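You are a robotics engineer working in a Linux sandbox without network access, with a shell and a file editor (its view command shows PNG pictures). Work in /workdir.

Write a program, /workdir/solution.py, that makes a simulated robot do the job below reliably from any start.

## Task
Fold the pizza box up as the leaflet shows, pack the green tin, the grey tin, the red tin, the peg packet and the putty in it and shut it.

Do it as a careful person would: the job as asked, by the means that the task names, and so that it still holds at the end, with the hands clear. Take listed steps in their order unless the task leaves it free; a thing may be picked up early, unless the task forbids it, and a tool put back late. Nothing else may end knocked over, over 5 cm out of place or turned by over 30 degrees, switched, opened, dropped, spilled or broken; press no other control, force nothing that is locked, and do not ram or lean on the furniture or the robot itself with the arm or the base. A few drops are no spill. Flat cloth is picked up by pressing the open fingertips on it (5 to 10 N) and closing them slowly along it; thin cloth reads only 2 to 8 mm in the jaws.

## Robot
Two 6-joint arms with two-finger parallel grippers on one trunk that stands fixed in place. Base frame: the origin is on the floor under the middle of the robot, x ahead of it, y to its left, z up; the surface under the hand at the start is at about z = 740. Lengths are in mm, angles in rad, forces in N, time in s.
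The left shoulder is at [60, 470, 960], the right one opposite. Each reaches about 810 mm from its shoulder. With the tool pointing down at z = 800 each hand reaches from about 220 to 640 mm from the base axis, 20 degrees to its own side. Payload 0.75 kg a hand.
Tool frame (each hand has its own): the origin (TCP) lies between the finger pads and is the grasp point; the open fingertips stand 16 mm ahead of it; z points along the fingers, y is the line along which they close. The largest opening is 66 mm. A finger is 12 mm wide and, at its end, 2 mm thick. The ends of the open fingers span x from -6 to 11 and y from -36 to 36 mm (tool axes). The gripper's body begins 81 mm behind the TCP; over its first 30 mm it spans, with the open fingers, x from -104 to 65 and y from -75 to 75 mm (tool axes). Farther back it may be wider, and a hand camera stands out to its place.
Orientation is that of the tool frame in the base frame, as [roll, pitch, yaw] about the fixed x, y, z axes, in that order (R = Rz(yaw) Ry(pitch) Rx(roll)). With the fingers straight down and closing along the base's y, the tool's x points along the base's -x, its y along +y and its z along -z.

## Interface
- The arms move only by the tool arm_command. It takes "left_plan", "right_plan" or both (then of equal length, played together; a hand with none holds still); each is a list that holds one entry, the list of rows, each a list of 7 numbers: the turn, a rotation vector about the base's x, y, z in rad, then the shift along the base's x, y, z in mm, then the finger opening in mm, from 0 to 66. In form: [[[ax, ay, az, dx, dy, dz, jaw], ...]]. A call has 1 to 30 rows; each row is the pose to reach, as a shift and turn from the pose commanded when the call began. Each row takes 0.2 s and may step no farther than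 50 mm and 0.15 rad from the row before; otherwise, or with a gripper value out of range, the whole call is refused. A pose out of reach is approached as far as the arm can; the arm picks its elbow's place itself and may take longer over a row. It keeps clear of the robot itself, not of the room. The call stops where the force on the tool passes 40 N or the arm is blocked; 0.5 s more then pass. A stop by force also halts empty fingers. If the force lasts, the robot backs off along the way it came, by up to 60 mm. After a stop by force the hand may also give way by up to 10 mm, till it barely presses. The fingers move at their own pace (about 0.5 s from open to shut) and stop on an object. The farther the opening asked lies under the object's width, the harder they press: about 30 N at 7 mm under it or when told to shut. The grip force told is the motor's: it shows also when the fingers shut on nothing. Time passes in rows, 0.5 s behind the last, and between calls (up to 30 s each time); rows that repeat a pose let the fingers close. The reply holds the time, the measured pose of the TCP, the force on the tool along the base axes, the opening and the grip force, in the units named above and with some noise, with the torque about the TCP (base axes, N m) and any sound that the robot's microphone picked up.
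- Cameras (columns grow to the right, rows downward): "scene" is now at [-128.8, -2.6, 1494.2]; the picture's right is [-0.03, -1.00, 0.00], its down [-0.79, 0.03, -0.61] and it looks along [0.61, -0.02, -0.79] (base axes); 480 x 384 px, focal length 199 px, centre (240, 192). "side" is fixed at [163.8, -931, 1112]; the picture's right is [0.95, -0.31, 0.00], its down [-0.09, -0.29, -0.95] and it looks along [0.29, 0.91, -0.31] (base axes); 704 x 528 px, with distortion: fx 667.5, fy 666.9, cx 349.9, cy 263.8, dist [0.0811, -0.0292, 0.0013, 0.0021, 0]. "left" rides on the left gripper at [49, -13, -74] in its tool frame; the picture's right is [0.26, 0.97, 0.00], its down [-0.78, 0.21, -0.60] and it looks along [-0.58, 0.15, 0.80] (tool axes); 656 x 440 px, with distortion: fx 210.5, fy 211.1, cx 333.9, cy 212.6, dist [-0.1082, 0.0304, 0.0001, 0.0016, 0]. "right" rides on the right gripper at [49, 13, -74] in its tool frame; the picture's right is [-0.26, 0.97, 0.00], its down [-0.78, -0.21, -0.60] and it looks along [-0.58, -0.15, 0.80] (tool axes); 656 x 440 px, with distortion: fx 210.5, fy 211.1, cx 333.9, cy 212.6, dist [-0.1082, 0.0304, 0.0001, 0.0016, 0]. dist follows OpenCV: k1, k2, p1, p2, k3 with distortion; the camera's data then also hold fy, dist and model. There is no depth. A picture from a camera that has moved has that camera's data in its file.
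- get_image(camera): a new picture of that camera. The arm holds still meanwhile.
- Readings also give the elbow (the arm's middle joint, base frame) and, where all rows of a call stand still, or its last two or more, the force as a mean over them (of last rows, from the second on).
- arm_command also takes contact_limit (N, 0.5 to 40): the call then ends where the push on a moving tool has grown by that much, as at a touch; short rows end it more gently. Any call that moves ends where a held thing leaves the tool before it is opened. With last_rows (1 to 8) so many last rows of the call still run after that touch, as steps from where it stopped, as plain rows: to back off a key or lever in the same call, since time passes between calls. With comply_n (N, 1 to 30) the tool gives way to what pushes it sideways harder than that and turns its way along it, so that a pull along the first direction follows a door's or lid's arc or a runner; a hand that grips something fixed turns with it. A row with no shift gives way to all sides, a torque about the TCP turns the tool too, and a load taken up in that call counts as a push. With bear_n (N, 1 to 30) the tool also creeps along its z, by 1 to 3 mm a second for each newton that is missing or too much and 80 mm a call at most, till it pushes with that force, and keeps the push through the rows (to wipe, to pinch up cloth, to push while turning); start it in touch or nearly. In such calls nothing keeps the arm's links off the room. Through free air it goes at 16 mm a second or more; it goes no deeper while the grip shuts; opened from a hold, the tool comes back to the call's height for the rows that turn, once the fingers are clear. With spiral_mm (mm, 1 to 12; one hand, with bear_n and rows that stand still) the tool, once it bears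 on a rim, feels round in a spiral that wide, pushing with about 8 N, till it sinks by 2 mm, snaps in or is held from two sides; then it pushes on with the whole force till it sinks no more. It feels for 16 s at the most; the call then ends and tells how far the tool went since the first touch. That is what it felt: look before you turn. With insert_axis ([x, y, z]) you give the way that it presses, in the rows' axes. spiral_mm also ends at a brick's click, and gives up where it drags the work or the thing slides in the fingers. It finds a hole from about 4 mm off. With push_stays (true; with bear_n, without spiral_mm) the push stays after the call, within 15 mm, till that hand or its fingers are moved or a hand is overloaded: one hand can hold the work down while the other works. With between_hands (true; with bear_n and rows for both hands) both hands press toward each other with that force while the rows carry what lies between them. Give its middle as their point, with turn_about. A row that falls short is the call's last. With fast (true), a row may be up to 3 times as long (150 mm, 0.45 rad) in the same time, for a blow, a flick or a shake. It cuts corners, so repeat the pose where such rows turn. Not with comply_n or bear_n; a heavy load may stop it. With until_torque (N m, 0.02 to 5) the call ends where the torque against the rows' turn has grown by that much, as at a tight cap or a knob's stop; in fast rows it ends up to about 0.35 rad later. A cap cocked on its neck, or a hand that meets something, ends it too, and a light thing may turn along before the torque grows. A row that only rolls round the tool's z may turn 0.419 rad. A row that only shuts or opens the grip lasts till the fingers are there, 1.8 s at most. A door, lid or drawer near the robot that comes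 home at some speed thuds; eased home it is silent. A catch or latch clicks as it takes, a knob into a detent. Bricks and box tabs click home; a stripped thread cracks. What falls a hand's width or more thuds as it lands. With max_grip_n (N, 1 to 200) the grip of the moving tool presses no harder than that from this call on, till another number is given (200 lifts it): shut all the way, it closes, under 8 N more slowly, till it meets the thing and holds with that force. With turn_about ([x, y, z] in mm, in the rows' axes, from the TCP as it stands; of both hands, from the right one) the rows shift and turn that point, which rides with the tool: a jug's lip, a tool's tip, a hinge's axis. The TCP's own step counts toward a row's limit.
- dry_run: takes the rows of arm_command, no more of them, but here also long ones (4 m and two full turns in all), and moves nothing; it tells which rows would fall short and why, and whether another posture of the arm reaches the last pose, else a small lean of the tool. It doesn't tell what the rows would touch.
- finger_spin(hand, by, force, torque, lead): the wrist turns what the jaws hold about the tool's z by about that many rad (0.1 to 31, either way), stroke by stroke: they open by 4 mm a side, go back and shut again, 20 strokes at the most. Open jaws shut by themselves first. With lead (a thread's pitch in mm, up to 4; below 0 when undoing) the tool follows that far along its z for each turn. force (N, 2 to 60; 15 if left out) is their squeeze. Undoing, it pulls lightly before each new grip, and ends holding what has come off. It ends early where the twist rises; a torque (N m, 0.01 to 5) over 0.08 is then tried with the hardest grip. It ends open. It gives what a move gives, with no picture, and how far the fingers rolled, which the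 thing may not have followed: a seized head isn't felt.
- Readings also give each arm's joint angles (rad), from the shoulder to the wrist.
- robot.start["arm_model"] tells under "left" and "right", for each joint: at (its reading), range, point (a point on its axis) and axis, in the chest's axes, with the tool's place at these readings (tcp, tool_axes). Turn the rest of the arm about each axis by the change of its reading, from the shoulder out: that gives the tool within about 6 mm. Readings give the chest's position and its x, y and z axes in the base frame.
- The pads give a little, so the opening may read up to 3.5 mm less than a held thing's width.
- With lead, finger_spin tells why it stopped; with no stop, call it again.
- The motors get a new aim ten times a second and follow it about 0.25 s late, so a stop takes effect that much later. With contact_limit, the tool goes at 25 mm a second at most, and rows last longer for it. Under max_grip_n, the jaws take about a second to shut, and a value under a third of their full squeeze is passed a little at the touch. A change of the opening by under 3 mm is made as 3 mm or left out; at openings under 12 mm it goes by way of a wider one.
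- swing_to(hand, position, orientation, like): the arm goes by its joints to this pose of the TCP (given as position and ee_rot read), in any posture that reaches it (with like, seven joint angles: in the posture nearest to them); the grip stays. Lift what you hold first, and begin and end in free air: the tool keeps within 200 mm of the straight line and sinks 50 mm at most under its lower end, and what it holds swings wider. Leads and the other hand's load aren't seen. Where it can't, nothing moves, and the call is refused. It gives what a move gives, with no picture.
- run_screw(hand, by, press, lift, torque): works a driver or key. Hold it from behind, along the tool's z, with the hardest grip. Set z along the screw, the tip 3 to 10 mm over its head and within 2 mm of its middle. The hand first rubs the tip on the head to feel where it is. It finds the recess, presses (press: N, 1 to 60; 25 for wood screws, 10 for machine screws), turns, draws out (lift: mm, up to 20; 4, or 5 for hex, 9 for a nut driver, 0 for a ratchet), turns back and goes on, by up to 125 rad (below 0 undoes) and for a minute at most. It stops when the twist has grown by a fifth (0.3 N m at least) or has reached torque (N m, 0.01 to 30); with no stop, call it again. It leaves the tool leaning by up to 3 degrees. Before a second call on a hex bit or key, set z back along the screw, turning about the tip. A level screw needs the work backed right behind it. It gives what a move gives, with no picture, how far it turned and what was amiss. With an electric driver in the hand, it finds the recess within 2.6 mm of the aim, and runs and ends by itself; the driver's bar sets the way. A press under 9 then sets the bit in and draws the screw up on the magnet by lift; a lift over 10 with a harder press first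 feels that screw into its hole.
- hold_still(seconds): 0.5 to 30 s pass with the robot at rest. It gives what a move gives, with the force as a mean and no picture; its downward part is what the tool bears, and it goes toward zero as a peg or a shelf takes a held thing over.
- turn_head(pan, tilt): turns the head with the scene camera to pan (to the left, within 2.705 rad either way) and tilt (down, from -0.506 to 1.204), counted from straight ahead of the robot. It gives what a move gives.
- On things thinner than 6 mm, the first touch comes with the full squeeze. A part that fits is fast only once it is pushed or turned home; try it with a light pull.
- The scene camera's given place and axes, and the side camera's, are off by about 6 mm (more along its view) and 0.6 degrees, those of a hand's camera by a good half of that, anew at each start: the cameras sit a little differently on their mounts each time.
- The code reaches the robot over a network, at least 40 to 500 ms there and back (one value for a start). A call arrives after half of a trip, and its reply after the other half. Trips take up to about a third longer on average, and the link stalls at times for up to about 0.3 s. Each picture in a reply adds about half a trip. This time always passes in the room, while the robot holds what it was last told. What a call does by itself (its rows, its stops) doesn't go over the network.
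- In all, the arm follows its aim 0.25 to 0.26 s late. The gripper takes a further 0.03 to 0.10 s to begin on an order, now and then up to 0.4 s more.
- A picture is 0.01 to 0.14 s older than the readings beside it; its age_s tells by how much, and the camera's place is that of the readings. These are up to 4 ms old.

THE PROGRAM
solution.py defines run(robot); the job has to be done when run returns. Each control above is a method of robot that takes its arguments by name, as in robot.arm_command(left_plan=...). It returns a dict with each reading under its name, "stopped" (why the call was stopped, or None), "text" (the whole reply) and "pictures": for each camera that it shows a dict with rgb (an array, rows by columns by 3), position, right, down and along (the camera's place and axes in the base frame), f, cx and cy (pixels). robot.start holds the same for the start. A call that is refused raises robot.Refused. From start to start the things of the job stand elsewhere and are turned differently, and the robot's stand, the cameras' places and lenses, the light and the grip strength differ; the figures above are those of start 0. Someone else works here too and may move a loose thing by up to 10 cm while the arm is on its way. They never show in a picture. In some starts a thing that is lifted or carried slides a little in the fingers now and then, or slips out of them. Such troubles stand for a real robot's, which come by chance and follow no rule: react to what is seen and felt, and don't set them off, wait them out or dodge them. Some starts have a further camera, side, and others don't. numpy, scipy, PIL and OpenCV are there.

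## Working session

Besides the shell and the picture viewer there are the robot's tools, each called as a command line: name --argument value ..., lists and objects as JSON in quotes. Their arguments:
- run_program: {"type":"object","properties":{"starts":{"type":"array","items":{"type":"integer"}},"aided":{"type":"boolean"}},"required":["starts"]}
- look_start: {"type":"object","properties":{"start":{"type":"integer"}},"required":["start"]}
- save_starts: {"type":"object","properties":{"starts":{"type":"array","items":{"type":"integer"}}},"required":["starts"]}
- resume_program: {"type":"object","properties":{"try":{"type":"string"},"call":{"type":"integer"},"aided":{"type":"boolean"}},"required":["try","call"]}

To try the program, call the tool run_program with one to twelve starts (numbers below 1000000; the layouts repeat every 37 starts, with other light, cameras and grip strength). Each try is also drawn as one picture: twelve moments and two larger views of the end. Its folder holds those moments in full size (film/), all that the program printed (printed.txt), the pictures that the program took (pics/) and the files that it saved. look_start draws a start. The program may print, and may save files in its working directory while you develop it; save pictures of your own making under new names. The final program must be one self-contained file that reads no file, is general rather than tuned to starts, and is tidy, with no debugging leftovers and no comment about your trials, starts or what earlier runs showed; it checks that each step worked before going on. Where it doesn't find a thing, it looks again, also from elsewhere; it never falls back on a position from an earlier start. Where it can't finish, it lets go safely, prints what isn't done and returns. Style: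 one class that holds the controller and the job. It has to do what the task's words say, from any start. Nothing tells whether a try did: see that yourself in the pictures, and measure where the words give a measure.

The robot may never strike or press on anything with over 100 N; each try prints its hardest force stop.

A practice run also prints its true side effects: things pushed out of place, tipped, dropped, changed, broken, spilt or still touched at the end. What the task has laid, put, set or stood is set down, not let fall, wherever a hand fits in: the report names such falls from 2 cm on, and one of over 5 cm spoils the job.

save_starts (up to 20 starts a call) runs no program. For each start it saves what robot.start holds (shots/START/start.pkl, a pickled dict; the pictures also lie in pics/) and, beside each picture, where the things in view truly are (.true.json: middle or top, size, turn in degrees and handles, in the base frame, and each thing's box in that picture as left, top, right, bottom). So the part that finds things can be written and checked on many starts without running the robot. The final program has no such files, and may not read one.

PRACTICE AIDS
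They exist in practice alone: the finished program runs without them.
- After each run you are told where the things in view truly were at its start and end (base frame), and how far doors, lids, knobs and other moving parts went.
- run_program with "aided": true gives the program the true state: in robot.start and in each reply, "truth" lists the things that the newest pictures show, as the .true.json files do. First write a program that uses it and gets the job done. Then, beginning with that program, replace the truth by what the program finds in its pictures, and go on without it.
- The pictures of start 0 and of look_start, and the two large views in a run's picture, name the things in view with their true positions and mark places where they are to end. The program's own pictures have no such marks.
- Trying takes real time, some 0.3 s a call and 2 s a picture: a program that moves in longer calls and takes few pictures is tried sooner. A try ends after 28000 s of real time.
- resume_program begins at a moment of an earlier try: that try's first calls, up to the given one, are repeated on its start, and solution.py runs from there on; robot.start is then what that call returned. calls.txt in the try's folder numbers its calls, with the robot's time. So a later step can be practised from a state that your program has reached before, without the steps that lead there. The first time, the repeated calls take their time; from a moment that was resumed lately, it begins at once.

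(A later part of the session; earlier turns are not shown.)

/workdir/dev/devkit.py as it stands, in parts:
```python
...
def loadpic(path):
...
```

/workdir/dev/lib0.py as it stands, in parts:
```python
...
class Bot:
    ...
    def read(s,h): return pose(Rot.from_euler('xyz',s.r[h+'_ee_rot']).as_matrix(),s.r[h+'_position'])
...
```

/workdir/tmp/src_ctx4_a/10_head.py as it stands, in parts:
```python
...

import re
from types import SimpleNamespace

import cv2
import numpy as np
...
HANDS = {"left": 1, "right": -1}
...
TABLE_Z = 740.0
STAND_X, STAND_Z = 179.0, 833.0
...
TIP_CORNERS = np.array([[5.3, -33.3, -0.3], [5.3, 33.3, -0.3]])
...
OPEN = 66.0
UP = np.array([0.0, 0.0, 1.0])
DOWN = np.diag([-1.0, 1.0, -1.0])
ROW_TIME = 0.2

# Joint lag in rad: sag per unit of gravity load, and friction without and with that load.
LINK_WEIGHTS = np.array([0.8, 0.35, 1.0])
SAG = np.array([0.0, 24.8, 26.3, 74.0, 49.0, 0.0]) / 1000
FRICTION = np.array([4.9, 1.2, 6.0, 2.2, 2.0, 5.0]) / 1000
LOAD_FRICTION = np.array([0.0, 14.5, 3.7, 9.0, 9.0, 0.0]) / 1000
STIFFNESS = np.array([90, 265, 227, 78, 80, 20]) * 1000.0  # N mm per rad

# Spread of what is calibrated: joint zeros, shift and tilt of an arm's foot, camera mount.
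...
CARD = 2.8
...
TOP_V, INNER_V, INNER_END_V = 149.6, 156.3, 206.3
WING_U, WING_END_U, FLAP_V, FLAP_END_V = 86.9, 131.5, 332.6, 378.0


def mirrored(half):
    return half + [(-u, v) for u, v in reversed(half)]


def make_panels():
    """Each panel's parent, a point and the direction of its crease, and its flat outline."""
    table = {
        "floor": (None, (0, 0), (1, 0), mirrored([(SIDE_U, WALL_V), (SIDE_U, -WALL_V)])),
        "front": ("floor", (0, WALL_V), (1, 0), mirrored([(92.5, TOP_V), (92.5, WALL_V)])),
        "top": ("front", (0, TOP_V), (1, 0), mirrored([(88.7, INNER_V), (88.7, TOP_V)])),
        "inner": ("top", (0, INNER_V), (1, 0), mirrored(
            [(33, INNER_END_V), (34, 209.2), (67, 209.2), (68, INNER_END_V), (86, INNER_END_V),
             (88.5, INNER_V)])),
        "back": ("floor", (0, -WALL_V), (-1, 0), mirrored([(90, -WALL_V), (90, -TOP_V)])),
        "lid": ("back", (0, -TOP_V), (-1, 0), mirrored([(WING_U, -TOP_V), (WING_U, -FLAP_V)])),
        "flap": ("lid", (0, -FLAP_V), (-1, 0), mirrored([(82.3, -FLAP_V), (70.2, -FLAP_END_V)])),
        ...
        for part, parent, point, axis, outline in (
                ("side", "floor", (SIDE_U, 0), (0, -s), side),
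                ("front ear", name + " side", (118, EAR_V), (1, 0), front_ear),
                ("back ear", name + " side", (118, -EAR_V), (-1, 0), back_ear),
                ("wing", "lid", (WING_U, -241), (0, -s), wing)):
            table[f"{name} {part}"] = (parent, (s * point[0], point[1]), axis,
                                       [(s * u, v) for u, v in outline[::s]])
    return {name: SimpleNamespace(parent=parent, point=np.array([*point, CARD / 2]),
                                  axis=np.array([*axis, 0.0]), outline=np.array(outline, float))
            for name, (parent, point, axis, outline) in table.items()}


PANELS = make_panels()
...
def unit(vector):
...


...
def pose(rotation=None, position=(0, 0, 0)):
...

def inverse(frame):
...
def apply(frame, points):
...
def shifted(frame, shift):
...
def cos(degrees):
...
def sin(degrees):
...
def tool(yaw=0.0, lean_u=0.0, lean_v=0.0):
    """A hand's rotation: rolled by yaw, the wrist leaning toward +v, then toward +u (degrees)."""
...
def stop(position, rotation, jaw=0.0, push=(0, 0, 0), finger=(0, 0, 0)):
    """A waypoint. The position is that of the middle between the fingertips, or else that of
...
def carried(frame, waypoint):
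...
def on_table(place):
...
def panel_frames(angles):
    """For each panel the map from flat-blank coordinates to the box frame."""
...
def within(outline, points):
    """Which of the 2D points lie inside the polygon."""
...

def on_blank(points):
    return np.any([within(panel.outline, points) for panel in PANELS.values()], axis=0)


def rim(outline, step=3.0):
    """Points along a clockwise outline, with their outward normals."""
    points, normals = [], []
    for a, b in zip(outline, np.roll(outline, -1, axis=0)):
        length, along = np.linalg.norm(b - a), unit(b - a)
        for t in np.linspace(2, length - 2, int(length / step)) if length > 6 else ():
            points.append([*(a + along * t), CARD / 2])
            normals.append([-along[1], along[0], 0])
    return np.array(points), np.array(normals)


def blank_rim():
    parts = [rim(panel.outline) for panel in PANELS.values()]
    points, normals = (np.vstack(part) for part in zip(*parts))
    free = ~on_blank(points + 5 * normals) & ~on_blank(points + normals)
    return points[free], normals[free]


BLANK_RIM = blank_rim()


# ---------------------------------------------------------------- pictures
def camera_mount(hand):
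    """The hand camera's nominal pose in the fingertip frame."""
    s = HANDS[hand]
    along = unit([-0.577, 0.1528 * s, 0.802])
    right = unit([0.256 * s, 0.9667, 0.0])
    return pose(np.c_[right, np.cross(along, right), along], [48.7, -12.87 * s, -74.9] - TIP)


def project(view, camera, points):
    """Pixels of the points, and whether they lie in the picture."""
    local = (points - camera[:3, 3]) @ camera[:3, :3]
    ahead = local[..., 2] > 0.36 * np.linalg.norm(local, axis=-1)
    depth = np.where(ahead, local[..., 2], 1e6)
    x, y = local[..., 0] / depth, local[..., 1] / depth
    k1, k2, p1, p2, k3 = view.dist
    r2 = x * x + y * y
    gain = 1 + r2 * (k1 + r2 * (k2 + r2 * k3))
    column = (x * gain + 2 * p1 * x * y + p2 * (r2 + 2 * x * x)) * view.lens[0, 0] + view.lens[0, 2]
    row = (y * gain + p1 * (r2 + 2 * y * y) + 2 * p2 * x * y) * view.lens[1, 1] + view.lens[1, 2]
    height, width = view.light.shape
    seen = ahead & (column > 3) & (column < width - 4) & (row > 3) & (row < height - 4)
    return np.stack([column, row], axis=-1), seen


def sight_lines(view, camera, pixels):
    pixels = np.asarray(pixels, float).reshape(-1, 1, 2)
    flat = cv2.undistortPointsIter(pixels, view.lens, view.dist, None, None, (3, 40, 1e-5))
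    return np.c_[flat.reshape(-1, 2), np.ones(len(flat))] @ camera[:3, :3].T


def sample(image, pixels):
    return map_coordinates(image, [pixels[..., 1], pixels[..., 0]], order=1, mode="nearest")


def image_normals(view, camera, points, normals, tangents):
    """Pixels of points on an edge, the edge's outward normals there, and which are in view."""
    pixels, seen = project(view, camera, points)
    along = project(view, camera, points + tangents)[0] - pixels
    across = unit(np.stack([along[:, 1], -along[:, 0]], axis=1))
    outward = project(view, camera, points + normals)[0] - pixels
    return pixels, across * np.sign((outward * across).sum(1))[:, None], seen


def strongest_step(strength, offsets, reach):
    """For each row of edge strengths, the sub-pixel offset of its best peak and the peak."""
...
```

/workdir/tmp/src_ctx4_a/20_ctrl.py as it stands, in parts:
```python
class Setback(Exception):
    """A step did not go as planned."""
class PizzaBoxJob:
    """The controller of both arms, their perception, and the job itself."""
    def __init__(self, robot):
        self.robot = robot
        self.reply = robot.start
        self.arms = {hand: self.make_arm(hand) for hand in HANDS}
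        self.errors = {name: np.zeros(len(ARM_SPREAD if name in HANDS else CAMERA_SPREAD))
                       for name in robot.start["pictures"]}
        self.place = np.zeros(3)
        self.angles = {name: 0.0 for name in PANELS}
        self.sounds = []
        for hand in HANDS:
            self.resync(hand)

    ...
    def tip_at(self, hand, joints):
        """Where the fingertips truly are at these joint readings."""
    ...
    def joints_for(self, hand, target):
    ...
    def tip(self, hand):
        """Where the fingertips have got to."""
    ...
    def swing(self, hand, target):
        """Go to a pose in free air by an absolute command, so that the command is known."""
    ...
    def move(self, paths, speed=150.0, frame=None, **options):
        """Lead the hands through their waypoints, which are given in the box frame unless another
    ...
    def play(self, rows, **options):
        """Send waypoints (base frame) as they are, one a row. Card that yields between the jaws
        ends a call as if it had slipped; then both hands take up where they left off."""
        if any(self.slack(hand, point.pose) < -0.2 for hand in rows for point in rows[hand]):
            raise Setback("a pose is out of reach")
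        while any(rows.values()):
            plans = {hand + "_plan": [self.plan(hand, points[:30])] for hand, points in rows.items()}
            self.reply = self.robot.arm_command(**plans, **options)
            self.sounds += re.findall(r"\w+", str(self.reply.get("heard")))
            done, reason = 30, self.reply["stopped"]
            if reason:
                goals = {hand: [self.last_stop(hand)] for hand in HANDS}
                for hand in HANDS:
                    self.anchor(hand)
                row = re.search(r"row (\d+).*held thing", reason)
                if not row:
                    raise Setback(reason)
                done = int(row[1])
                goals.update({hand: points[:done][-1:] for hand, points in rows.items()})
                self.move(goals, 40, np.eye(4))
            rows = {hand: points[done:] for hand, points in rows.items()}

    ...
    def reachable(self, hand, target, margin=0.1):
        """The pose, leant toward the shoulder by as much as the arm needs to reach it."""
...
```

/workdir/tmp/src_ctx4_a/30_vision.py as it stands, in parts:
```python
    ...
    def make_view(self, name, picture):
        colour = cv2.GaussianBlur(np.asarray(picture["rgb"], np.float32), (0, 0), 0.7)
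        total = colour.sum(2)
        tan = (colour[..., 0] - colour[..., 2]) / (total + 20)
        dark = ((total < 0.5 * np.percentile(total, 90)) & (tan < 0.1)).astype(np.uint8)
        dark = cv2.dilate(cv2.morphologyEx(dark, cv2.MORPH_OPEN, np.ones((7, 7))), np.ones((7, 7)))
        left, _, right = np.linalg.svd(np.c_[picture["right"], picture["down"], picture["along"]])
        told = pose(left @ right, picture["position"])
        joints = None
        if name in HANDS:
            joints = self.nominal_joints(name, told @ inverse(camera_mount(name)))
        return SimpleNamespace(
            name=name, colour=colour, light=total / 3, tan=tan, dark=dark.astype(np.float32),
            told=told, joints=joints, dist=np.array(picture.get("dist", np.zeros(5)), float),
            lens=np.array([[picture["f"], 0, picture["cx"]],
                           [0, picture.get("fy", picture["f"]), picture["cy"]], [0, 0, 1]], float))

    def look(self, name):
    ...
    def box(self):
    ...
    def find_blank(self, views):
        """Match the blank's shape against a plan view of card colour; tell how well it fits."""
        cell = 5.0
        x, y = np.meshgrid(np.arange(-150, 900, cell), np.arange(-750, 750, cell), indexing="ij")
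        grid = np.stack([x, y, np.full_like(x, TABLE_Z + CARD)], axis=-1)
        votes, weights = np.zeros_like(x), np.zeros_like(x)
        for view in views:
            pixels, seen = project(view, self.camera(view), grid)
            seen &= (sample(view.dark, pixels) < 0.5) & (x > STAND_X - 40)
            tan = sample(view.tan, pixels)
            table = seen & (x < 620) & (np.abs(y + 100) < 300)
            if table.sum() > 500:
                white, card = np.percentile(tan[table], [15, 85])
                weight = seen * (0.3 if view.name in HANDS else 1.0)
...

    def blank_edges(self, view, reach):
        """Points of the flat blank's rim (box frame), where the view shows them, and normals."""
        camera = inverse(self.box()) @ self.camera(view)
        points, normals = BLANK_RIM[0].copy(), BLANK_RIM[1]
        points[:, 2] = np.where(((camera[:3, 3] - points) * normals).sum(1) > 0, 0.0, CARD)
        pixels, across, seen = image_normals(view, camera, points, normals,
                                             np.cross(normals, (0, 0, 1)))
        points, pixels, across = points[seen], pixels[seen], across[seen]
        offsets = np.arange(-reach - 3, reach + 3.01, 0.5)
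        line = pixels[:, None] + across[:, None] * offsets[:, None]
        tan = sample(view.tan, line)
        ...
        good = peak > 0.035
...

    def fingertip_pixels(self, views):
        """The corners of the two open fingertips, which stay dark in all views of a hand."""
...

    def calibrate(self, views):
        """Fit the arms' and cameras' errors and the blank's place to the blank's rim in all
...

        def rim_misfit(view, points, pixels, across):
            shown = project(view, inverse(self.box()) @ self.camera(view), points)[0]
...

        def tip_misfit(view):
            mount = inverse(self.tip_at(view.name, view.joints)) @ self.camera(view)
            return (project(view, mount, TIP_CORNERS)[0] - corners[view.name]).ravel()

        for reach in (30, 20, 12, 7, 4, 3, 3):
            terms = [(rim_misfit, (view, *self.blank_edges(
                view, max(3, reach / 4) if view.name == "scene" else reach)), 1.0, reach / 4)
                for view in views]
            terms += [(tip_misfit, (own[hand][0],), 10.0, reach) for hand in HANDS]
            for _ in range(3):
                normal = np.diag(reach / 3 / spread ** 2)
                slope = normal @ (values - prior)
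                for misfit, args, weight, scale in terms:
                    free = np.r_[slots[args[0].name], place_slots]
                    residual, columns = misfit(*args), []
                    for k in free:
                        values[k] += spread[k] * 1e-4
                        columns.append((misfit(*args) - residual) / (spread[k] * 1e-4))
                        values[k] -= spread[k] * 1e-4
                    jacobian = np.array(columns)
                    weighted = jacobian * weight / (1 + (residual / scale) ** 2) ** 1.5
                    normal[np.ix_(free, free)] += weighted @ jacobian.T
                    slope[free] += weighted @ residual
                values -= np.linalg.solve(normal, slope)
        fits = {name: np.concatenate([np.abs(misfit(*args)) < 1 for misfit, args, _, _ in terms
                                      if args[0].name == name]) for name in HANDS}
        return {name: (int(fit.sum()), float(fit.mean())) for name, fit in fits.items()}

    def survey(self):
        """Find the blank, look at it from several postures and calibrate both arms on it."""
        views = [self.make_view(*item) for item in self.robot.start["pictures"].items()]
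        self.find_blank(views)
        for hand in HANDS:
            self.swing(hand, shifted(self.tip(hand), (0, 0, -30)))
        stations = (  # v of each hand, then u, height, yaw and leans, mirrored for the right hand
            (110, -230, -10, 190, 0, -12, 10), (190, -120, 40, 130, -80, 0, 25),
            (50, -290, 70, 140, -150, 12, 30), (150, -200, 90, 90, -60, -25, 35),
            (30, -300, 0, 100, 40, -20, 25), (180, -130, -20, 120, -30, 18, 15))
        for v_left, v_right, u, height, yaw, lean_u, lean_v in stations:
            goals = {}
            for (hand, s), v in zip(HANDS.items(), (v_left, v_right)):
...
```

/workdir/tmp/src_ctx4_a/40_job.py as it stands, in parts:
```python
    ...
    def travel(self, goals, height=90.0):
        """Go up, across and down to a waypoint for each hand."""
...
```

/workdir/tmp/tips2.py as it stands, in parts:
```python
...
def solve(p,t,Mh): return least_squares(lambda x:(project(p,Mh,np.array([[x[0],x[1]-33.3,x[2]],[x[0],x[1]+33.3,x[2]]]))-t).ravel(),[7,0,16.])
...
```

View /workdir/tmp/a.png

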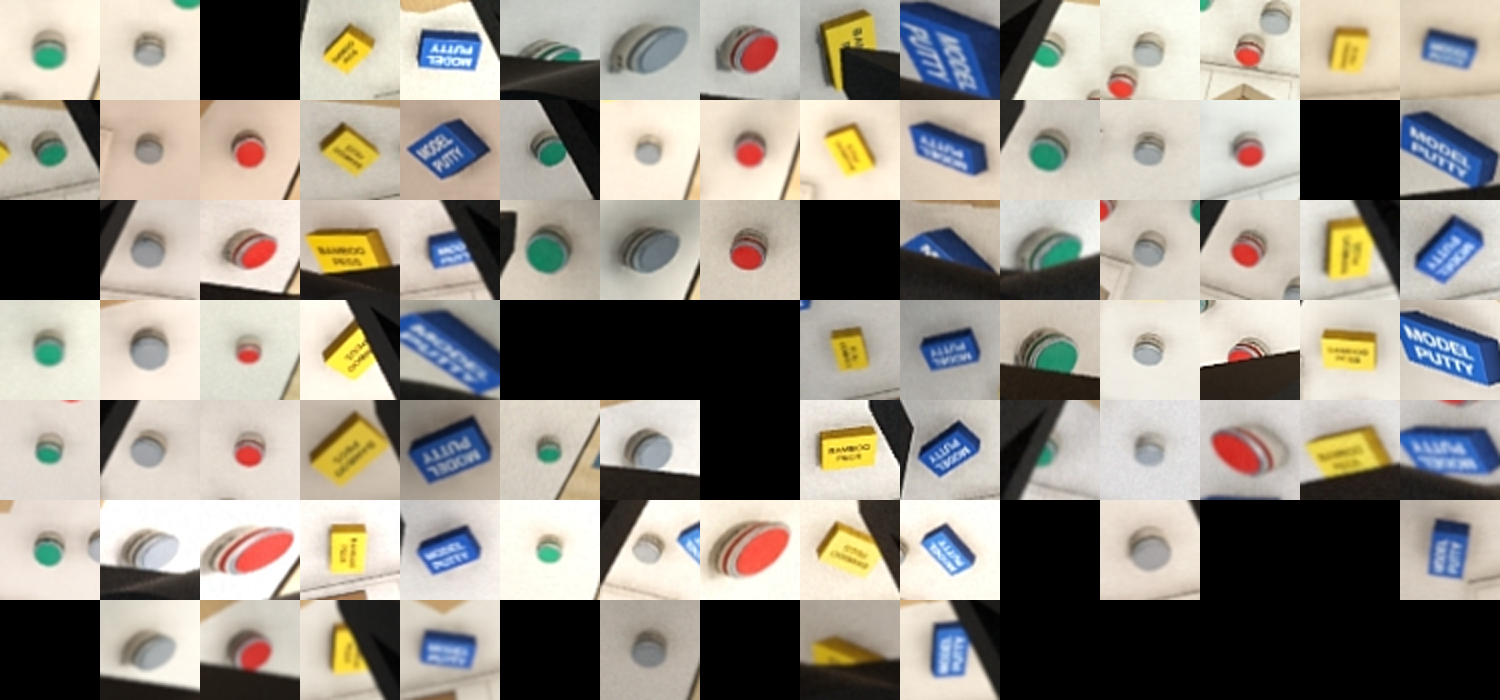

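```bash
cd /workdir && for r in 005 028 030 033 039 040 046 047 050; do echo $r $(grep -h -E "CHECKPOINT|^real" runs/${r}*/out.txt runs/${r}*/printed.txt 2>/dev/null | tr '\n' ' '); done; cat > tmp/col.py <<'E'
import json,glob,numpy as np,cv2,sys
sys.path.insert(0,'dev')
from devkit import *
N=['green tin','grey tin','red tin','peg packet','putty','pizza box']
D={n:[] for n in N}
for s in range(20):
    st=pickle.load(open(f'shots/{s}/start.pkl','rb'))
    for c in('left','right'):
        f=glob.glob(f'shots/{s}/pics/*{c}*.true.json')[0]; im=st['pictures'][c]['rgb'].astype(float)
        for t in json.load(open(f))['things']:
            if t['name'] in N[:5] and 'box' in t:
                l,u,r,b=t['box']
                if l<12 or u<12 or r>644 or b>428: continue
                P=im[u-10:b+10,l-10:r+10]; ring=np.r_[P[0],P[-1],P[:,0],P[:,-1]]
                if (ring.sum(1)<200).mean()>.02: continue
                w=np.median(ring,0); L=np.log((im[u:b,l:r].reshape(-1,3)+10)/(w+10))
                key={'green tin':L[:,1]-L[:,0],'grey tin':L[:,2]-L[:,0],'red tin':L[:,0]-L[:,1],'peg packet':L[:,0]-L[:,2],'putty':L[:,2]-L[:,0]}[t['name']]
                m=np.median(L[key>np.percentile(key,65)],0); D[t['name']].append([m.mean(),m[0]-m[1],m[2]-m[1],*w])
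np.set_printoptions(precision=2)
for n in N[:5]: print(n,len(D[n])); print(np.percentile(D[n],[0,10,50,90,100],axis=0).T[:3])
print(np.percentile(sum(D.values(),[]),[0,10,50,90,100],axis=0).T[3:])
E
python3 tmp/col.py
```

```text
005 CHECKPOINT cal call 21 t 30.1 real 42 real 73
028 CHECKPOINT placed call 28 t 40.1 real 15 CHECKPOINT sides call 50 t 105.1 real 87 CHECKPOINT fears call 64 t 145.5 real 132 real 132
030 CHECKPOINT sides call 61 t 150.5 real 90 CHECKPOINT fears call 75 t 192.9 real 131 real 131
033 CHECKPOINT fears call 77 t 211.0 real 88 CHECKPOINT front call 101 t 258.9 real 161 real 161
039 CHECKPOINT front call 104 t 268.1 real 60 real 108
040 CHECKPOINT bears call 123 t 332.3 real 68 CHECKPOINT back call 150 t 385.6 real 153 real 153
046 CHECKPOINT w call 187 t 464.0 real 144 real 144
047 CHECKPOINT flap call 198 t 494.0 real 57 real 192
050 real 114
green tin 9
[[-0.86 -0.84 -0.77 -0.7  -0.6 ]
 [-1.28 -1.24 -1.08 -0.83 -0.71]
 [-0.21 -0.21 -0.18 -0.17 -0.17]]
grey tin 15
[[-0.38 -0.34 -0.29 -0.26 -0.22]
 [-0.1  -0.07 -0.05 -0.03 -0.02]
 [ 0.03  0.05  0.06  0.07  0.1 ]]
red tin 14
[[-0.88 -0.86 -0.79 -0.66 -0.64]
 [ 0.84  0.85  1.07  1.15  1.17]
 [-0.16 -0.13 -0.07 -0.02  0.  ]]
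peg packet 8
[[-0.79 -0.63 -0.52 -0.46 -0.43]
 [ 0.1   0.1   0.13  0.13  0.14]
 [-1.38 -1.29 -1.19 -1.03 -0.96]]
putty 16
[[-0.88 -0.86 -0.76 -0.64 -0.52]
 [-0.72 -0.66 -0.59 -0.44 -0.41]
 [ 0.37  0.5   0.6   0.65  0.68]]
[[157.   183.   224.   253.95 255.  ]
 [150.   175.5  216.5  244.   255.  ]
 [137.   165.9  204.   235.95 254.  ]]
```

```bash
cd /workdir && python3 -c "
import cv2,numpy as np,glob
a=[cv2.imread(f) for f in ['runs/004_start1/pics/004_left.png','runs/004_start1/pics/005_right.png']+sorted(glob.glob('runs/047_start2/pics/*right.png'))[-1:]+sorted(glob.glob('runs/050_start2/pics/*left.png'))[-1:]]
cv2.imwrite('tmp/a.png',np.vstack([np.hstack(a[:2]),np.hstack(a[2:])]))"
```

```text
[ WARN:0@0.013] global loadsave.cpp:275 findDecoder imread_('runs/004_start1/pics/004_left.png'): can't open/read file: check file path/integrity
[ WARN:0@0.013] global loadsave.cpp:275 findDecoder imread_('runs/004_start1/pics/005_right.png'): can't open/read file: check file path/integrity
Traceback (most recent call last):
  File "<string>", line 4, in <module>
    cv2.imwrite('tmp/a.png',np.vstack([np.hstack(a[:2]),np.hstack(a[2:])]))
                            ~~~~~~~~~^^^^^^^^^^^^^^^^^^^^^^^^^^^^^^^^^^^^^
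ValueError: all the input arrays must have same number of dimensions, but the array at index 0 has 2 dimension(s) and the array at index 1 has 3 dimension(s)
```

View /workdir/tmp/a.png

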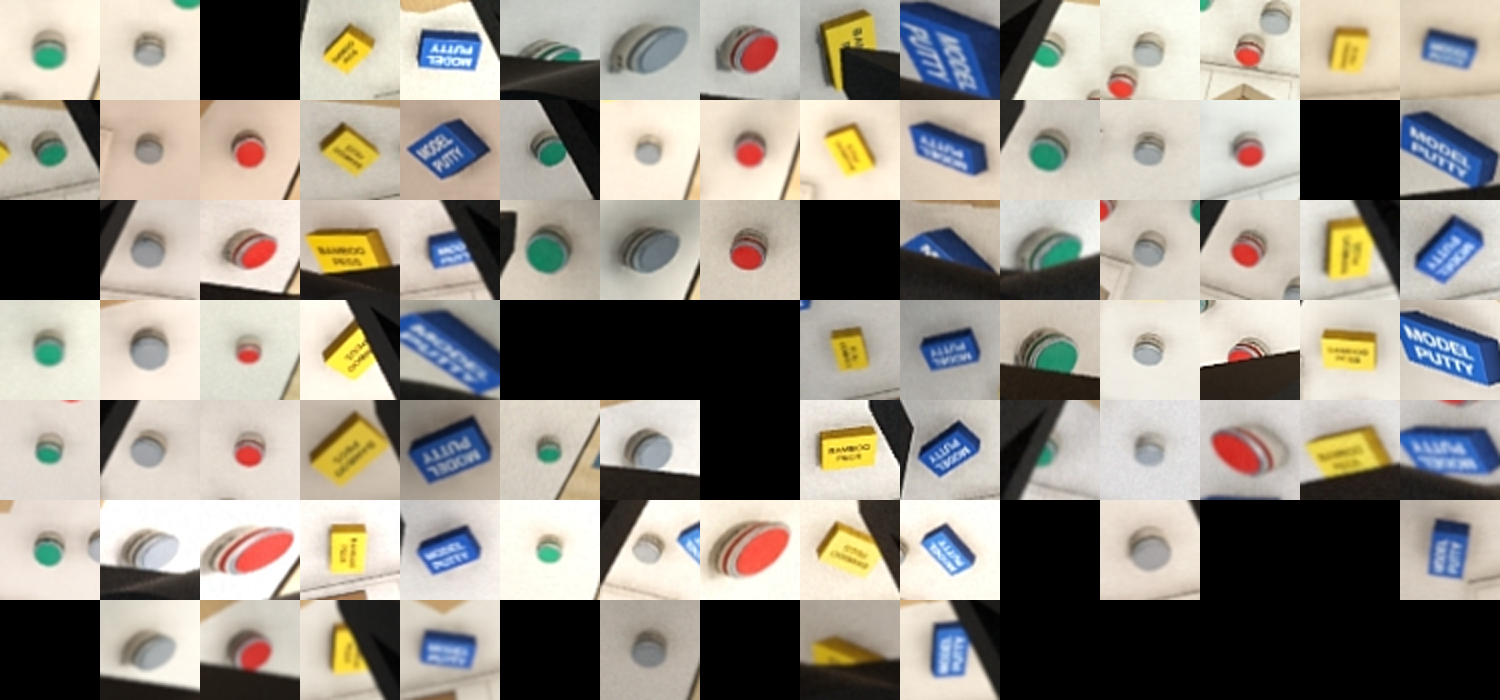

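```bash
cd /workdir && rm tmp/a.png; python3 -c "
import cv2,numpy as np,glob
a=[cv2.imread(f) for f in ['runs/005_start2/pics/004_left.png','runs/005_start2/pics/005_right.png']+sorted(glob.glob('runs/047_start2/pics/*right.png'))[-1:]+sorted(glob.glob('runs/050_start2/pics/*left.png'))[-1:]]
cv2.imwrite('tmp/a.png',np.vstack([np.hstack(a[:2]),np.hstack(a[2:])]))"
```

```text
(no output)
```

View /workdir/tmp/a.png

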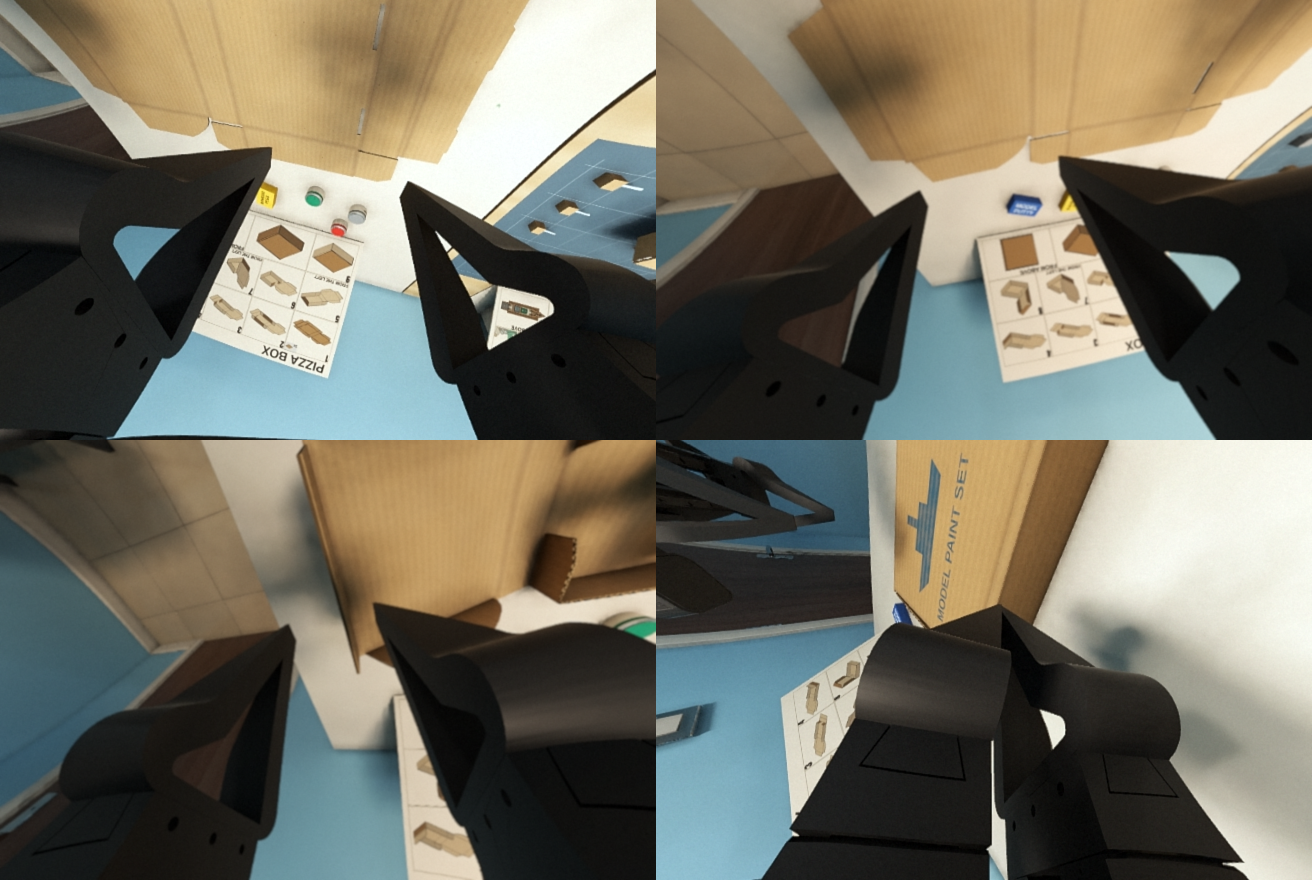

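```bash
cd /workdir && cp -r src tmp/src_ctx5_start && python3 - <<'E'
import re
p='src/10_head.py'; s=open(p).read()
s=s.replace('''import re
from types''','''import re
from functools import partial
from itertools import product
from types''')
s=s.replace('''ROW_TIME = 0.2
''','''ROW_TIME = 0.2
BASE = np.eye(4)

# The hand as boxes in the fingertip frame: from and to in x, in y from its middle, and in z.
FINGER_BOXES = np.array([[-9, 9, 0, 7, -12, 0], [-14, 14, 0, 12, -26, -12],
                         [-20, 20, 0, 19, -44, -26], [-27, 27, 0, 28, -91, -44]])
BODY_BOXES = np.array([[-30, 30, 0, 75, -116, -91], [30, 62, 0, 28, -111, -91],
                       [-113, -30, 0, 25, -151, -111], [-33, 33, 0, 33, -245, -116]])
''')
s=s.replace('''FLAP_END_V = 86.9, 131.5, 332.6, 378.0
''','''FLAP_END_V = 86.9, 131.5, 332.6, 378.0
WORK_PLACE = np.array([395.0, -12.0, 0.0])  # x, y and turn at which both hands reach every panel

# ---------------------------------------------------------------- the things to pack
# Colours are logarithms against the white table: lightness, red over green, blue over green.
THINGS = {
    name: SimpleNamespace(size=np.array(size, float), round=size[0] == size[1],
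                          shade=np.array(shade), spread=np.array(spread))
    for name, size, shade, spread in (
        ("green tin", (33, 33, 24), (-0.8, -1.1, -0.18), (0.7, 0.65, 0.22)),
        ("grey tin", (33, 33, 24), (-0.42, -0.06, 0.08), (0.32, 0.09, 0.065)),
        ("red tin", (33, 33, 24), (-0.8, 1.1, -0.07), (0.7, 0.55, 0.3)),
        ("peg packet", (53, 36, 18), (-0.7, 0.11, -1.4), (0.8, 0.13, 0.8)),
        ("putty", (58, 34, 20), (-1.0, -0.75, 0.65), (1.0, 0.6, 0.42)))}
SLOTS = [(0, -4), (39, 34), (39, -43), (-39, 34), (-39, -43)]  # in the box frame
PARKING = [(580, y) for y in range(-370, 201, 15)] + [(535, 195), (535, -372)]
LEAFLET_X, LEAFLET_SLOPE = 615.0, 0.45
''')
a=s.index('def on_blank'); b=s.index('# ---------------------------------------------------------------- pictures')
s=s[:a]+'''def on_blank(points):
    return np.any([within(panel.outline, points) for panel in PANELS.values()], axis=0)


def make_rim(step=4.0):
    """Points round all panels of the flat blank, their outward normals and their panels."""
    points, normals, owners = [], [], []
    for k, panel in enumerate(PANELS.values()):
        for a, b in zip(panel.outline, np.roll(panel.outline, -1, axis=0)):
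            length, along = np.linalg.norm(b - a), unit(b - a)
            for t in np.linspace(2, length - 2, int(length / step)) if length > 6 else ():
                points.append(a + along * t)
                normals.append(np.cross(UP, along))
                owners.append(k)
    return SimpleNamespace(points=np.array(points), normals=np.array(normals), owners=np.array(owners))


RIM = make_rim()


def folded(angles, owners, points, weight=1.0):
    """Points of the flat blank (directions, with weight 0) in the frame of the folded box."""
    frames = np.array(list(panel_frames(angles).values()))[owners]
    return np.einsum("nij,nj->ni", frames[:, :3, :3], points) + weight * frames[:, :3, 3]


def cast(eye, points):
    """Where the points hide the table from the eye; heights count from the table."""
    return eye[:2] + (points - eye)[..., :2] * eye[2] / np.maximum(eye[2] - points[..., 2:], 10)


def top_face(name, place):
    """The outline of a thing's top face, with its height above the table."""
    thing, angles = THINGS[name], np.radians(np.arange(0, 360, 22.5))
    ring = np.c_[np.cos(angles), np.sin(angles)]
    if not thing.round:
        ring /= np.abs(ring).max(1, keepdims=True)
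    return apply(on_table(place), np.c_[ring / 2, np.ones(16)] * thing.size) - TABLE_Z * UP


def clearance(target, jaw, obstacles, load=None):
    """The least distance of the hand, and of a load of that size, from the obstacle points."""
    boxes = [FINGER_BOXES + (0, 0, jaw / 2, jaw / 2, 0, 0), BODY_BOXES]
    if load is not None:
        boxes.append([[-load[0] / 2, load[0] / 2, 0, jaw / 2, -load[2], 8]])
    boxes, local = np.vstack(boxes)[:, None], apply(inverse(target), obstacles)
    local[:, 1] = np.abs(local[:, 1])
    local = local[(np.abs(local[:, 0]) < 150) & (local[:, 1] < 110)]
    beyond = np.maximum(np.maximum(boxes[..., ::2] - local, local - boxes[..., 1::2]), 0)
    return np.sqrt((beyond ** 2).sum(-1).min(initial=35.0 ** 2))


# ---------------------------------------------------------------- fitting
def climb(score, values, steps, scales):
    """Raise the score by trying steps, ever finer ones; return the values and their score."""
    best = score(values)
    for scale, step in product(scales, steps):
        for trial in [values + k * scale * step for k in (-1, 1, -2, 2, -3, 3)]:
            gain = score(trial) - best
            if gain > 0:
                values, best = trial, best + gain
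    return values, best


def descend(values, prior, spread, terms):
    """Robust Gauss-Newton steps on the values, in place. A term holds a misfit function,
    the indices of the values that it depends on, its weight and its outlier scale."""
    for _ in range(3):
        normal = np.diag(1 / spread ** 2)
        slope = normal @ (values - prior)
        for misfit, free, weight, scale in terms:
            residual, columns = misfit(), []
            for k in free:
                values[k] += spread[k] * 1e-4
                columns.append((misfit() - residual) / (spread[k] * 1e-4))
                values[k] -= spread[k] * 1e-4
            jacobian = np.array(columns)
            weighted = jacobian * weight / (1 + (residual / scale) ** 2) ** 1.5
            normal[np.ix_(free, free)] += weighted @ jacobian.T
            slope[free] += weighted @ residual
        values -= np.linalg.solve(normal, slope)


'''+s[b:]
s=s.replace('''axis=np.array([*axis, 0.0]), outline=np.array(outline, float))''','''axis=np.array([*axis, 0.0]),
                                  outline=np.array([(u, v, CARD / 2) for u, v in outline]))''')
a=s.index('def sight_lines'); b=s.index('def sample')
s=s[:a]+s[b:]
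s=s.replace('''def image_normals(''','''def plan_grid(low, high, cell, height=0.0):
    """A grid of points at a height above the table."""
    x, y = np.meshgrid(*(np.arange(a, b, cell) for a, b in zip(low, high)), indexing="ij")
    return np.stack([x, y, np.full(x.shape, TABLE_Z + height)], axis=-1)


def covered(votes, grid, polygons):
    """The sum of the votes on a grid that lie within any of the polygons."""
    mask, cell = np.zeros(votes.shape, np.uint8), grid[1, 0, 0] - grid[0, 0, 0]
    for polygon in polygons:
        corners = (polygon - grid[0, 0, :2])[:, ::-1] * 16 / cell
        cv2.fillPoly(mask, [np.round(corners).astype(np.int32)], 1, shift=4)
    return float((votes * mask).sum())


def shades(colour):
    """Lightness, red over green and blue over green, as logarithms against the table nearby."""
    red, green, blue = np.moveaxis(np.log(colour + 10), 2, 0)
    logs = np.dstack([(red + green + blue) / 3, red - green, blue - green])
    least = colour.min(2)
    white = np.median(logs[least >= np.percentile(least, 92)], axis=0)
    plain = (np.abs(logs - white) < (0.45, 0.08, 0.1)).all(2)[..., None] + np.float32(1e-4)
    sums = np.dstack([(logs - white) * (plain > 1), plain])[::8, ::8]
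    sums = cv2.resize(cv2.GaussianBlur(sums, (0, 0), 7), least.shape[::-1])
    return logs - white - sums[..., :3] / (sums[..., 3:] + 0.02)


def likeness(view, name):
    """For each pixel, from 0 to 1, whether it has the colour of the thing."""
    thing = THINGS[name]
    return 1 / (1 + (((view.shade - thing.shade) / thing.spread) ** 2).sum(2) ** 4)


def image_normals(''')
open(p,'w').write(s)

p='src/20_ctrl.py'; s=open(p).read()
s=s.replace("        self.sounds = []\n","        self.things = {}\n        self.sounds = []\n").replace('np.eye(4))','BASE)')
open(p,'w').write(s)

p='src/30_vision.py'; s=open(p).read()
s=s.replace('''        dark = ((total < 0.5 * np.percentile(total, 90)) & (tan < 0.1)).astype(np.uint8)
''','''        limit = np.where(np.abs(tan) < 0.1, 0.4, 0.12) * np.percentile(total, 90)
        dark = (total < limit).astype(np.uint8)
''').replace('light=total / 3, tan=tan','shade=shades(colour), tan=tan')
s=s.replace('''        x, y = np.meshgrid(np.arange(-150, 900, cell), np.arange(-750, 750, cell), indexing="ij")
        grid = np.stack([x, y, np.full_like(x, TABLE_Z + CARD)], axis=-1)
''','''        grid = plan_grid((-150, -750), (900, 750), cell, CARD)
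        x, y = grid[..., 0], grid[..., 1]
''')
a=s.index('    def blank_edges'); b=s.index('    def fingertip_pixels')
s=s[:a]+'''    def edges(self, view, reach):
        """Points of the box's outline against the table, and where the view shows them."""
        camera = inverse(self.box()) @ self.camera(view)
        eye, fold = camera[:3, 3], partial(folded, self.angles, RIM.owners)
        points, normals, tangents = fold(RIM.points), fold(RIM.normals, 0), fold(np.cross(UP, RIM.normals), 0)
        out = unit(np.cross(tangents, points - eye))
        out *= np.sign((out * normals).sum(1, keepdims=True))
        probes = cast(eye, points + out * np.reshape((-3, 0.5, 5), (3, 1, 1)))
        hidden = np.any([within(cast(eye, apply(frame, PANELS[name].outline)), probes)
                         for name, frame in panel_frames(self.angles).items()], axis=0)
        flat = RIM.points + CARD / 2 * UP * np.sign((out * np.cross(normals, tangents)).sum(1, keepdims=True))
        pixels, across, seen = image_normals(view, camera, fold(flat), out, tangents)
        seen &= hidden[0] & ~hidden[1] & ~hidden[2] & (sample(view.dark, pixels) < 0.5)
        pixels, across = pixels[seen], across[seen]
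        offsets = np.arange(-reach - 3, reach + 3.01, 0.5)
        line = pixels[:, None] + across[:, None] * offsets[:, None]
        tan = sample(view.tan, line)
        white = np.abs(sample(view.shade[..., 2], line + 3 * across[:, None])) < 0.16
        strength = (tan[:, :-4] - tan[:, 4:]) * (white & (sample(view.dark, line) < 0.5))[:, 2:-2]
        offset, peak = strongest_step(strength, offsets[2:-2], reach)
        good = peak > 0.03
        return SimpleNamespace(view=view, sought=seen.sum(), owners=RIM.owners[seen][good], flat=flat[seen][good],
                               pixels=(pixels + across * offset[:, None])[good], across=across[good])

    def edge_misfit(self, edges, place, points):
        shown = project(edges.view, inverse(on_table(place)) @ self.camera(edges.view), points)[0]
        return ((shown - edges.pixels) * edges.across).sum(1)

'''+s[b:]
a=s.index('        def rim_misfit')
s=s[:a]+'''        def tip_misfit(view):
            mount = inverse(self.tip_at(view.name, view.joints)) @ self.camera(view)
            return (project(view, mount, TIP_CORNERS)[0] - corners[view.name]).ravel()

        for reach in (30, 20, 12, 7, 4, 3, 3):
            found = [self.edges(view, max(3, reach / 4) if view.name == "scene" else reach) for view in views]
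            terms = [(partial(self.edge_misfit, edges, self.place, edges.flat),
                      np.r_[slots[edges.view.name], place_slots], 1.0, reach / 4) for edges in found]
            terms += [(partial(tip_misfit, own[hand][0]), slots[hand], 8.0, reach) for hand in HANDS]
            descend(values, prior, spread * np.sqrt(3 / reach), terms)
        return [((np.abs(term[0]()) < 1.5).sum() + 20) / (edges.sought + 20)
                for edges, term in zip(found, terms) if edges.view.name in HANDS]

    def survey(self):
        """Find the blank, look at it from several postures and calibrate both arms on it."""
        views = [self.make_view(*item) for item in self.robot.start["pictures"].items()]
        self.find_blank(views)
        for hand in HANDS:
            self.swing(hand, shifted(self.tip(hand), (0, 0, -30)))
        stations = (  # v of each hand, then u, height, yaw and leans, mirrored for the right hand
            (110, -230, -10, 190, 0, -12, 10), (190, -120, 40, 130, -80, 0, 25),
            (50, -290, 70, 140, -150, 12, 30), (150, -200, 90, 90, -60, -25, 35),
            (30, -300, 0, 100, 40, -20, 25), (180, -130, -20, 120, -30, 18, 15))
        for v_left, v_right, u, height, yaw, lean_u, lean_v in stations:
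            goals = {}
            for (hand, s), v in zip(HANDS.items(), (v_left, v_right)):
                position = apply(self.box(), (u, v, height))
                position[0] = max(position[0], STAND_X + 100)
                goal = self.reachable(hand, pose(tool(s * yaw, lean_u, s * lean_v), position))
                goals[hand] = [stop(position, goal[:3, :3], OPEN)] * 2
            self.move(goals, frame=BASE)
            views += [self.look(hand) for hand in HANDS]
        views += self.overlook() + self.look_from(SEARCH_STATIONS[0])
        self.find_blank(views)
        fits = self.calibrate(views)
        self.dbg(f"calibrated {np.round(np.array(fits) * 100).astype(int)}")
        if min(fits) < 0.3:
            raise Setback("the pictures of the blank disagree")

    def box_top(self):
        return folded(self.angles, RIM.owners, RIM.points)[:, 2].max()

    def look_from(self, station):
        """A view from each hand. A station gives each its x, y, height, yaw and leans."""
        top = self.box_top()
        goals = {}
        for hand, (x, y, height, *angles) in zip(HANDS, station):
            goal = self.reachable(hand, pose(tool(*angles), (x, y, TABLE_Z + max(height, top + 40))))
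            goals[hand] = carried(inverse(self.box()), stop(goal[:3, 3], goal[:3, :3], OPEN))
        self.travel(goals, linger=True)
        return [self.look(hand) for hand in HANDS]

    def overlook(self):
        return self.look_from(BOX_STATION)

    def fit_box(self, views, moved):
        """Fit the box's place and fold angles to the views: roughly by the card-coloured area,
        then by its outline. Return the share of the outline that fits."""
        grid = plan_grid((STAND_X, -420), (LEAFLET_X, 240), 3.0)
        plans = []
        for view in views:
            pixels, seen = project(view, self.camera(view), grid)
            warmth = sample(view.shade[..., 1] - view.shade[..., 2], pixels)
            votes = np.clip((warmth - 0.25) / 0.1, -1, 1) * seen * (sample(view.dark, pixels) < 0.5)
            plans.append((self.camera(view)[:3, 3] - TABLE_Z * UP, votes))
        prior = np.r_[self.place, list(self.angles.values())]
        spread = np.r_[30, 30, 0.15, [30 if name in moved else 3 if angle else 0.01
                                      for name, angle in self.angles.items()]]
        free = np.flatnonzero(spread > 0.01)

        def area_score(values):
            frame = shifted(on_table(values), -TABLE_Z * UP)
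            panels = [apply(frame @ fold, PANELS[name].outline)
                      for name, fold in panel_frames(dict(zip(PANELS, values[3:]))).items()]
            return (sum(covered(votes, grid, [cast(eye, panel) for panel in panels]) for eye, votes in plans)
                    - 4 * (((values - prior) / spread) ** 2).sum())

        def misfit(edges):
            return self.edge_misfit(edges, values, folded(dict(zip(PANELS, values[3:])), edges.owners, edges.flat))

        steps = np.diag(spread)[[0, 1, 2] + [3 + list(PANELS).index(name) for name in moved]]
        values = climb(area_score, prior.copy(), steps, (0.3, 1, 0.3, 0.1, 0.1))[0]
        for reach in (12, 7, 4, 3):
            self.place, self.angles = values[:3].copy(), dict(zip(PANELS, values[3:]))
            found = [self.edges(view, reach) for view in views]
            descend(values, prior, spread / 3, [(partial(misfit, edges), free, 1.0, reach / 3) for edges in found])
        self.place, self.angles = values[:3].copy(), dict(zip(PANELS, values[3:]))
        return sum((np.abs(misfit(edges)) < 1.5).sum() for edges in found) / (sum(edges.sought for edges in found) + 10)

    def locate(self, *moved):
        """Measure the box's place and folds; the named creases may be far from what is expected."""
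        if self.fit_box(self.overlook(), moved) < 0.4:
            raise Setback("the box doesn't look as it should")

    def spot(self, name, views):
        """The place on a plan of the table that looks most like the thing, and how much so."""
        thing, cell = THINGS[name], 3.0
        grid = plan_grid((STAND_X, -560), (820, 420), cell, thing.size[2] - 4 * (not thing.round))
        sums = np.zeros((3, *grid.shape[:2]))
        for view in views:
            camera = self.camera(view)
            pixels, seen = project(view, camera, grid)
            weight = seen * (sample(view.dark, pixels) < 0.5) * unit(camera[:3, 3] - grid)[..., 2] ** 4
            sums += weight * [sample(likeness(view, name), pixels),
                              sample(view.shade[..., 2] - view.shade[..., 1], pixels) > 0.3, seen]
        radius = np.hypot(*np.mgrid[-20:21, -20:21]) * cell
        edge = 19 if thing.round else 38

        def mean(layer, inner, outer):
            ring = ((radius >= inner) & (radius < outer)).astype(float)
            return cv2.filter2D(sums[layer], -1, ring) / (cv2.filter2D(sums[2], -1, ring) + 0.02 * ring.sum())
        score = mean(0, 0, 14 if thing.round else 20) - 2.5 * mean(0, edge, edge + 10) - 1.5 * mean(1, 40, 60)
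        best = np.unravel_index(score.argmax(), score.shape)
        return np.r_[grid[best][:2], 0.0], score[best]

    def fit_thing(self, name, views, place):
        """Refine a thing's place; tell also how much of its outline is filled with its colour."""
        grid, plans = plan_grid(place[:2] - 110, place[:2] + 110, 1.0), []
        for view in views:
            pixels, seen = project(view, self.camera(view), grid)
            seen = seen & (sample(view.dark, pixels) < 0.5)
            like = cv2.morphologyEx(sample(likeness(view, name), pixels), cv2.MORPH_CLOSE,
                                    np.ones((1, 1) if THINGS[name].round else (9, 9)))
            plans.append((self.camera(view)[:3, 3] - TABLE_Z * UP, (2 * like - 1) * seen, seen))

        def score(values, layer=1):
            points = top_face(name, values)
            if not THINGS[name].round:
                points = np.r_[points, points * (1, 1, 0)]
            return sum(covered(plan[layer], grid, [cv2.convexHull(cast(plan[0], points).astype(np.float32))[:, 0]])
                       for plan in plans)
        steps = np.diag([1, 1, 0.07])[:2 if THINGS[name].round else 3]
        place, best = climb(score, place, steps[::-1], (7, 3, 3, 1, 1, 0.4))
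        return place, 0.5 + 0.5 * best / (score(place, 2) + 50)

    def find(self, *names):
        """Find these things, from further stations where one isn't seen."""
        views, missing = [], list(names)
        for station in SEARCH_STATIONS:
            views += self.look_from(station)
            for name in list(missing):
                place, score = self.spot(name, views)
                self.dbg(f"spot {name} {place} {score:.2f}")
                if score > 0.35:
                    self.things[name] = self.fit_thing(name, views, place)[0]
                    missing.remove(name)
            if not missing:
                return
        raise Setback("I can't find the " + " and the ".join(missing))

'''
open(p,'w').write(s)
p='src/10_head.py'; s=open(p).read()
s=s.replace('view.light.shape','view.tan.shape')
s=s.replace('''LEAFLET_SLOPE = 615.0, 0.45
''','''LEAFLET_SLOPE = 615.0, 0.45

# Where the left and the right hand look from: x, y, height, yaw, lean along x and along y.
BOX_STATION = ((395, 125, 160, -90, 0, 10), (395, -300, 200, 90, 0, -10))
SEARCH_STATIONS = (((500, 150, 210, 0, -18, 8), (500, -220, 210, 0, -18, -5)),
                   ((390, 70, 200, 0, -8, 12), (390, -250, 200, 0, -8, 0)),
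                   ((570, 250, 190, 0, -22, 0), (560, -350, 190, 0, -18, 0)),
                   ((300, 130, 200, 0, 0, 5), (300, -250, 200, 0, 0, -5)))
''')
open(p,'w').write(s)
E
cat > tmp/calt.py <<'E'
import sys; sys.path.insert(0,'dev')
from devkit import *
class R: start=pickle.load(open('shots/2/start.pkl','rb')); Refused=Exception
j=PizzaBoxJob(R); t=time.time()
V=[j.make_view(os.path.basename(f)[4:-4],loadpic(f)) for f in sorted(glob.glob('runs/005_start2/pics/*.png'))]
print(time.time()-t); print(j.find_blank(V),j.place); print(time.time()-t); np.set_printoptions(precision=3); print(np.array(j.calibrate(V)),j.place,time.time()-t)
d=pickle.load(open('runs/005_start2/ck_cal.pkl','rb')); print(d['place'])
for h in HANDS:
    q=j.joints_for(h,j.box()@stop((0,0,0),tool()).pose); e=j.errors; j.errors=d['errors']; print(apply(inverse(on_table(d['place'])),j.tip_at(h,q)[:3,3])); j.errors=e
H=[v for v in V if v.name in HANDS][:4]
for n in THINGS:
    t=time.time(); p,s=j.spot(n,H); print(n,p,s,j.fit_thing(n,H,p),time.time()-t)
E
python3 tmp/calt.py
```

```text
1.1770992279052734
1.1637324 [360. -25.   0.]
1.421997308731079
[0.926 0.944 0.951 0.976 0.96  0.921 0.917 0.948 0.887 0.803 0.96  0.943 0.993 0.889] [365.885 -26.806   0.038] 4.3941285610198975
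[366.547 -26.659   0.037]
[ 0.037  0.051 -0.069]
[-0.044 -0.006 -0.054]
green tin [566.  10.   0.] 0.6388422866704244 (array([565. ,   8.8,   0. ]), 0.39164554917982564) 0.18381357192993164
grey tin [584.  97.   0.] 0.3719138113094645 (array([583.2,  96.8,   0. ]), 0.23050281292628005) 0.1871485710144043
red tin [641.  70.   0.] 0.7669385832249402 (array([642.2,  66.8,   0. ]), 0.6198636497999904) 0.1827092170715332
peg packet [599. -89.   0.] 0.6369152381148508 (array([598., -91.,   0.]), 0.5649359063320516) 0.20188140869140625
putty [ 587. -191.    0.] 0.3870907488131826 (array([ 596.6 , -186.  ,   -2.24]), 0.31869697866448987) 0.18957185745239258
```

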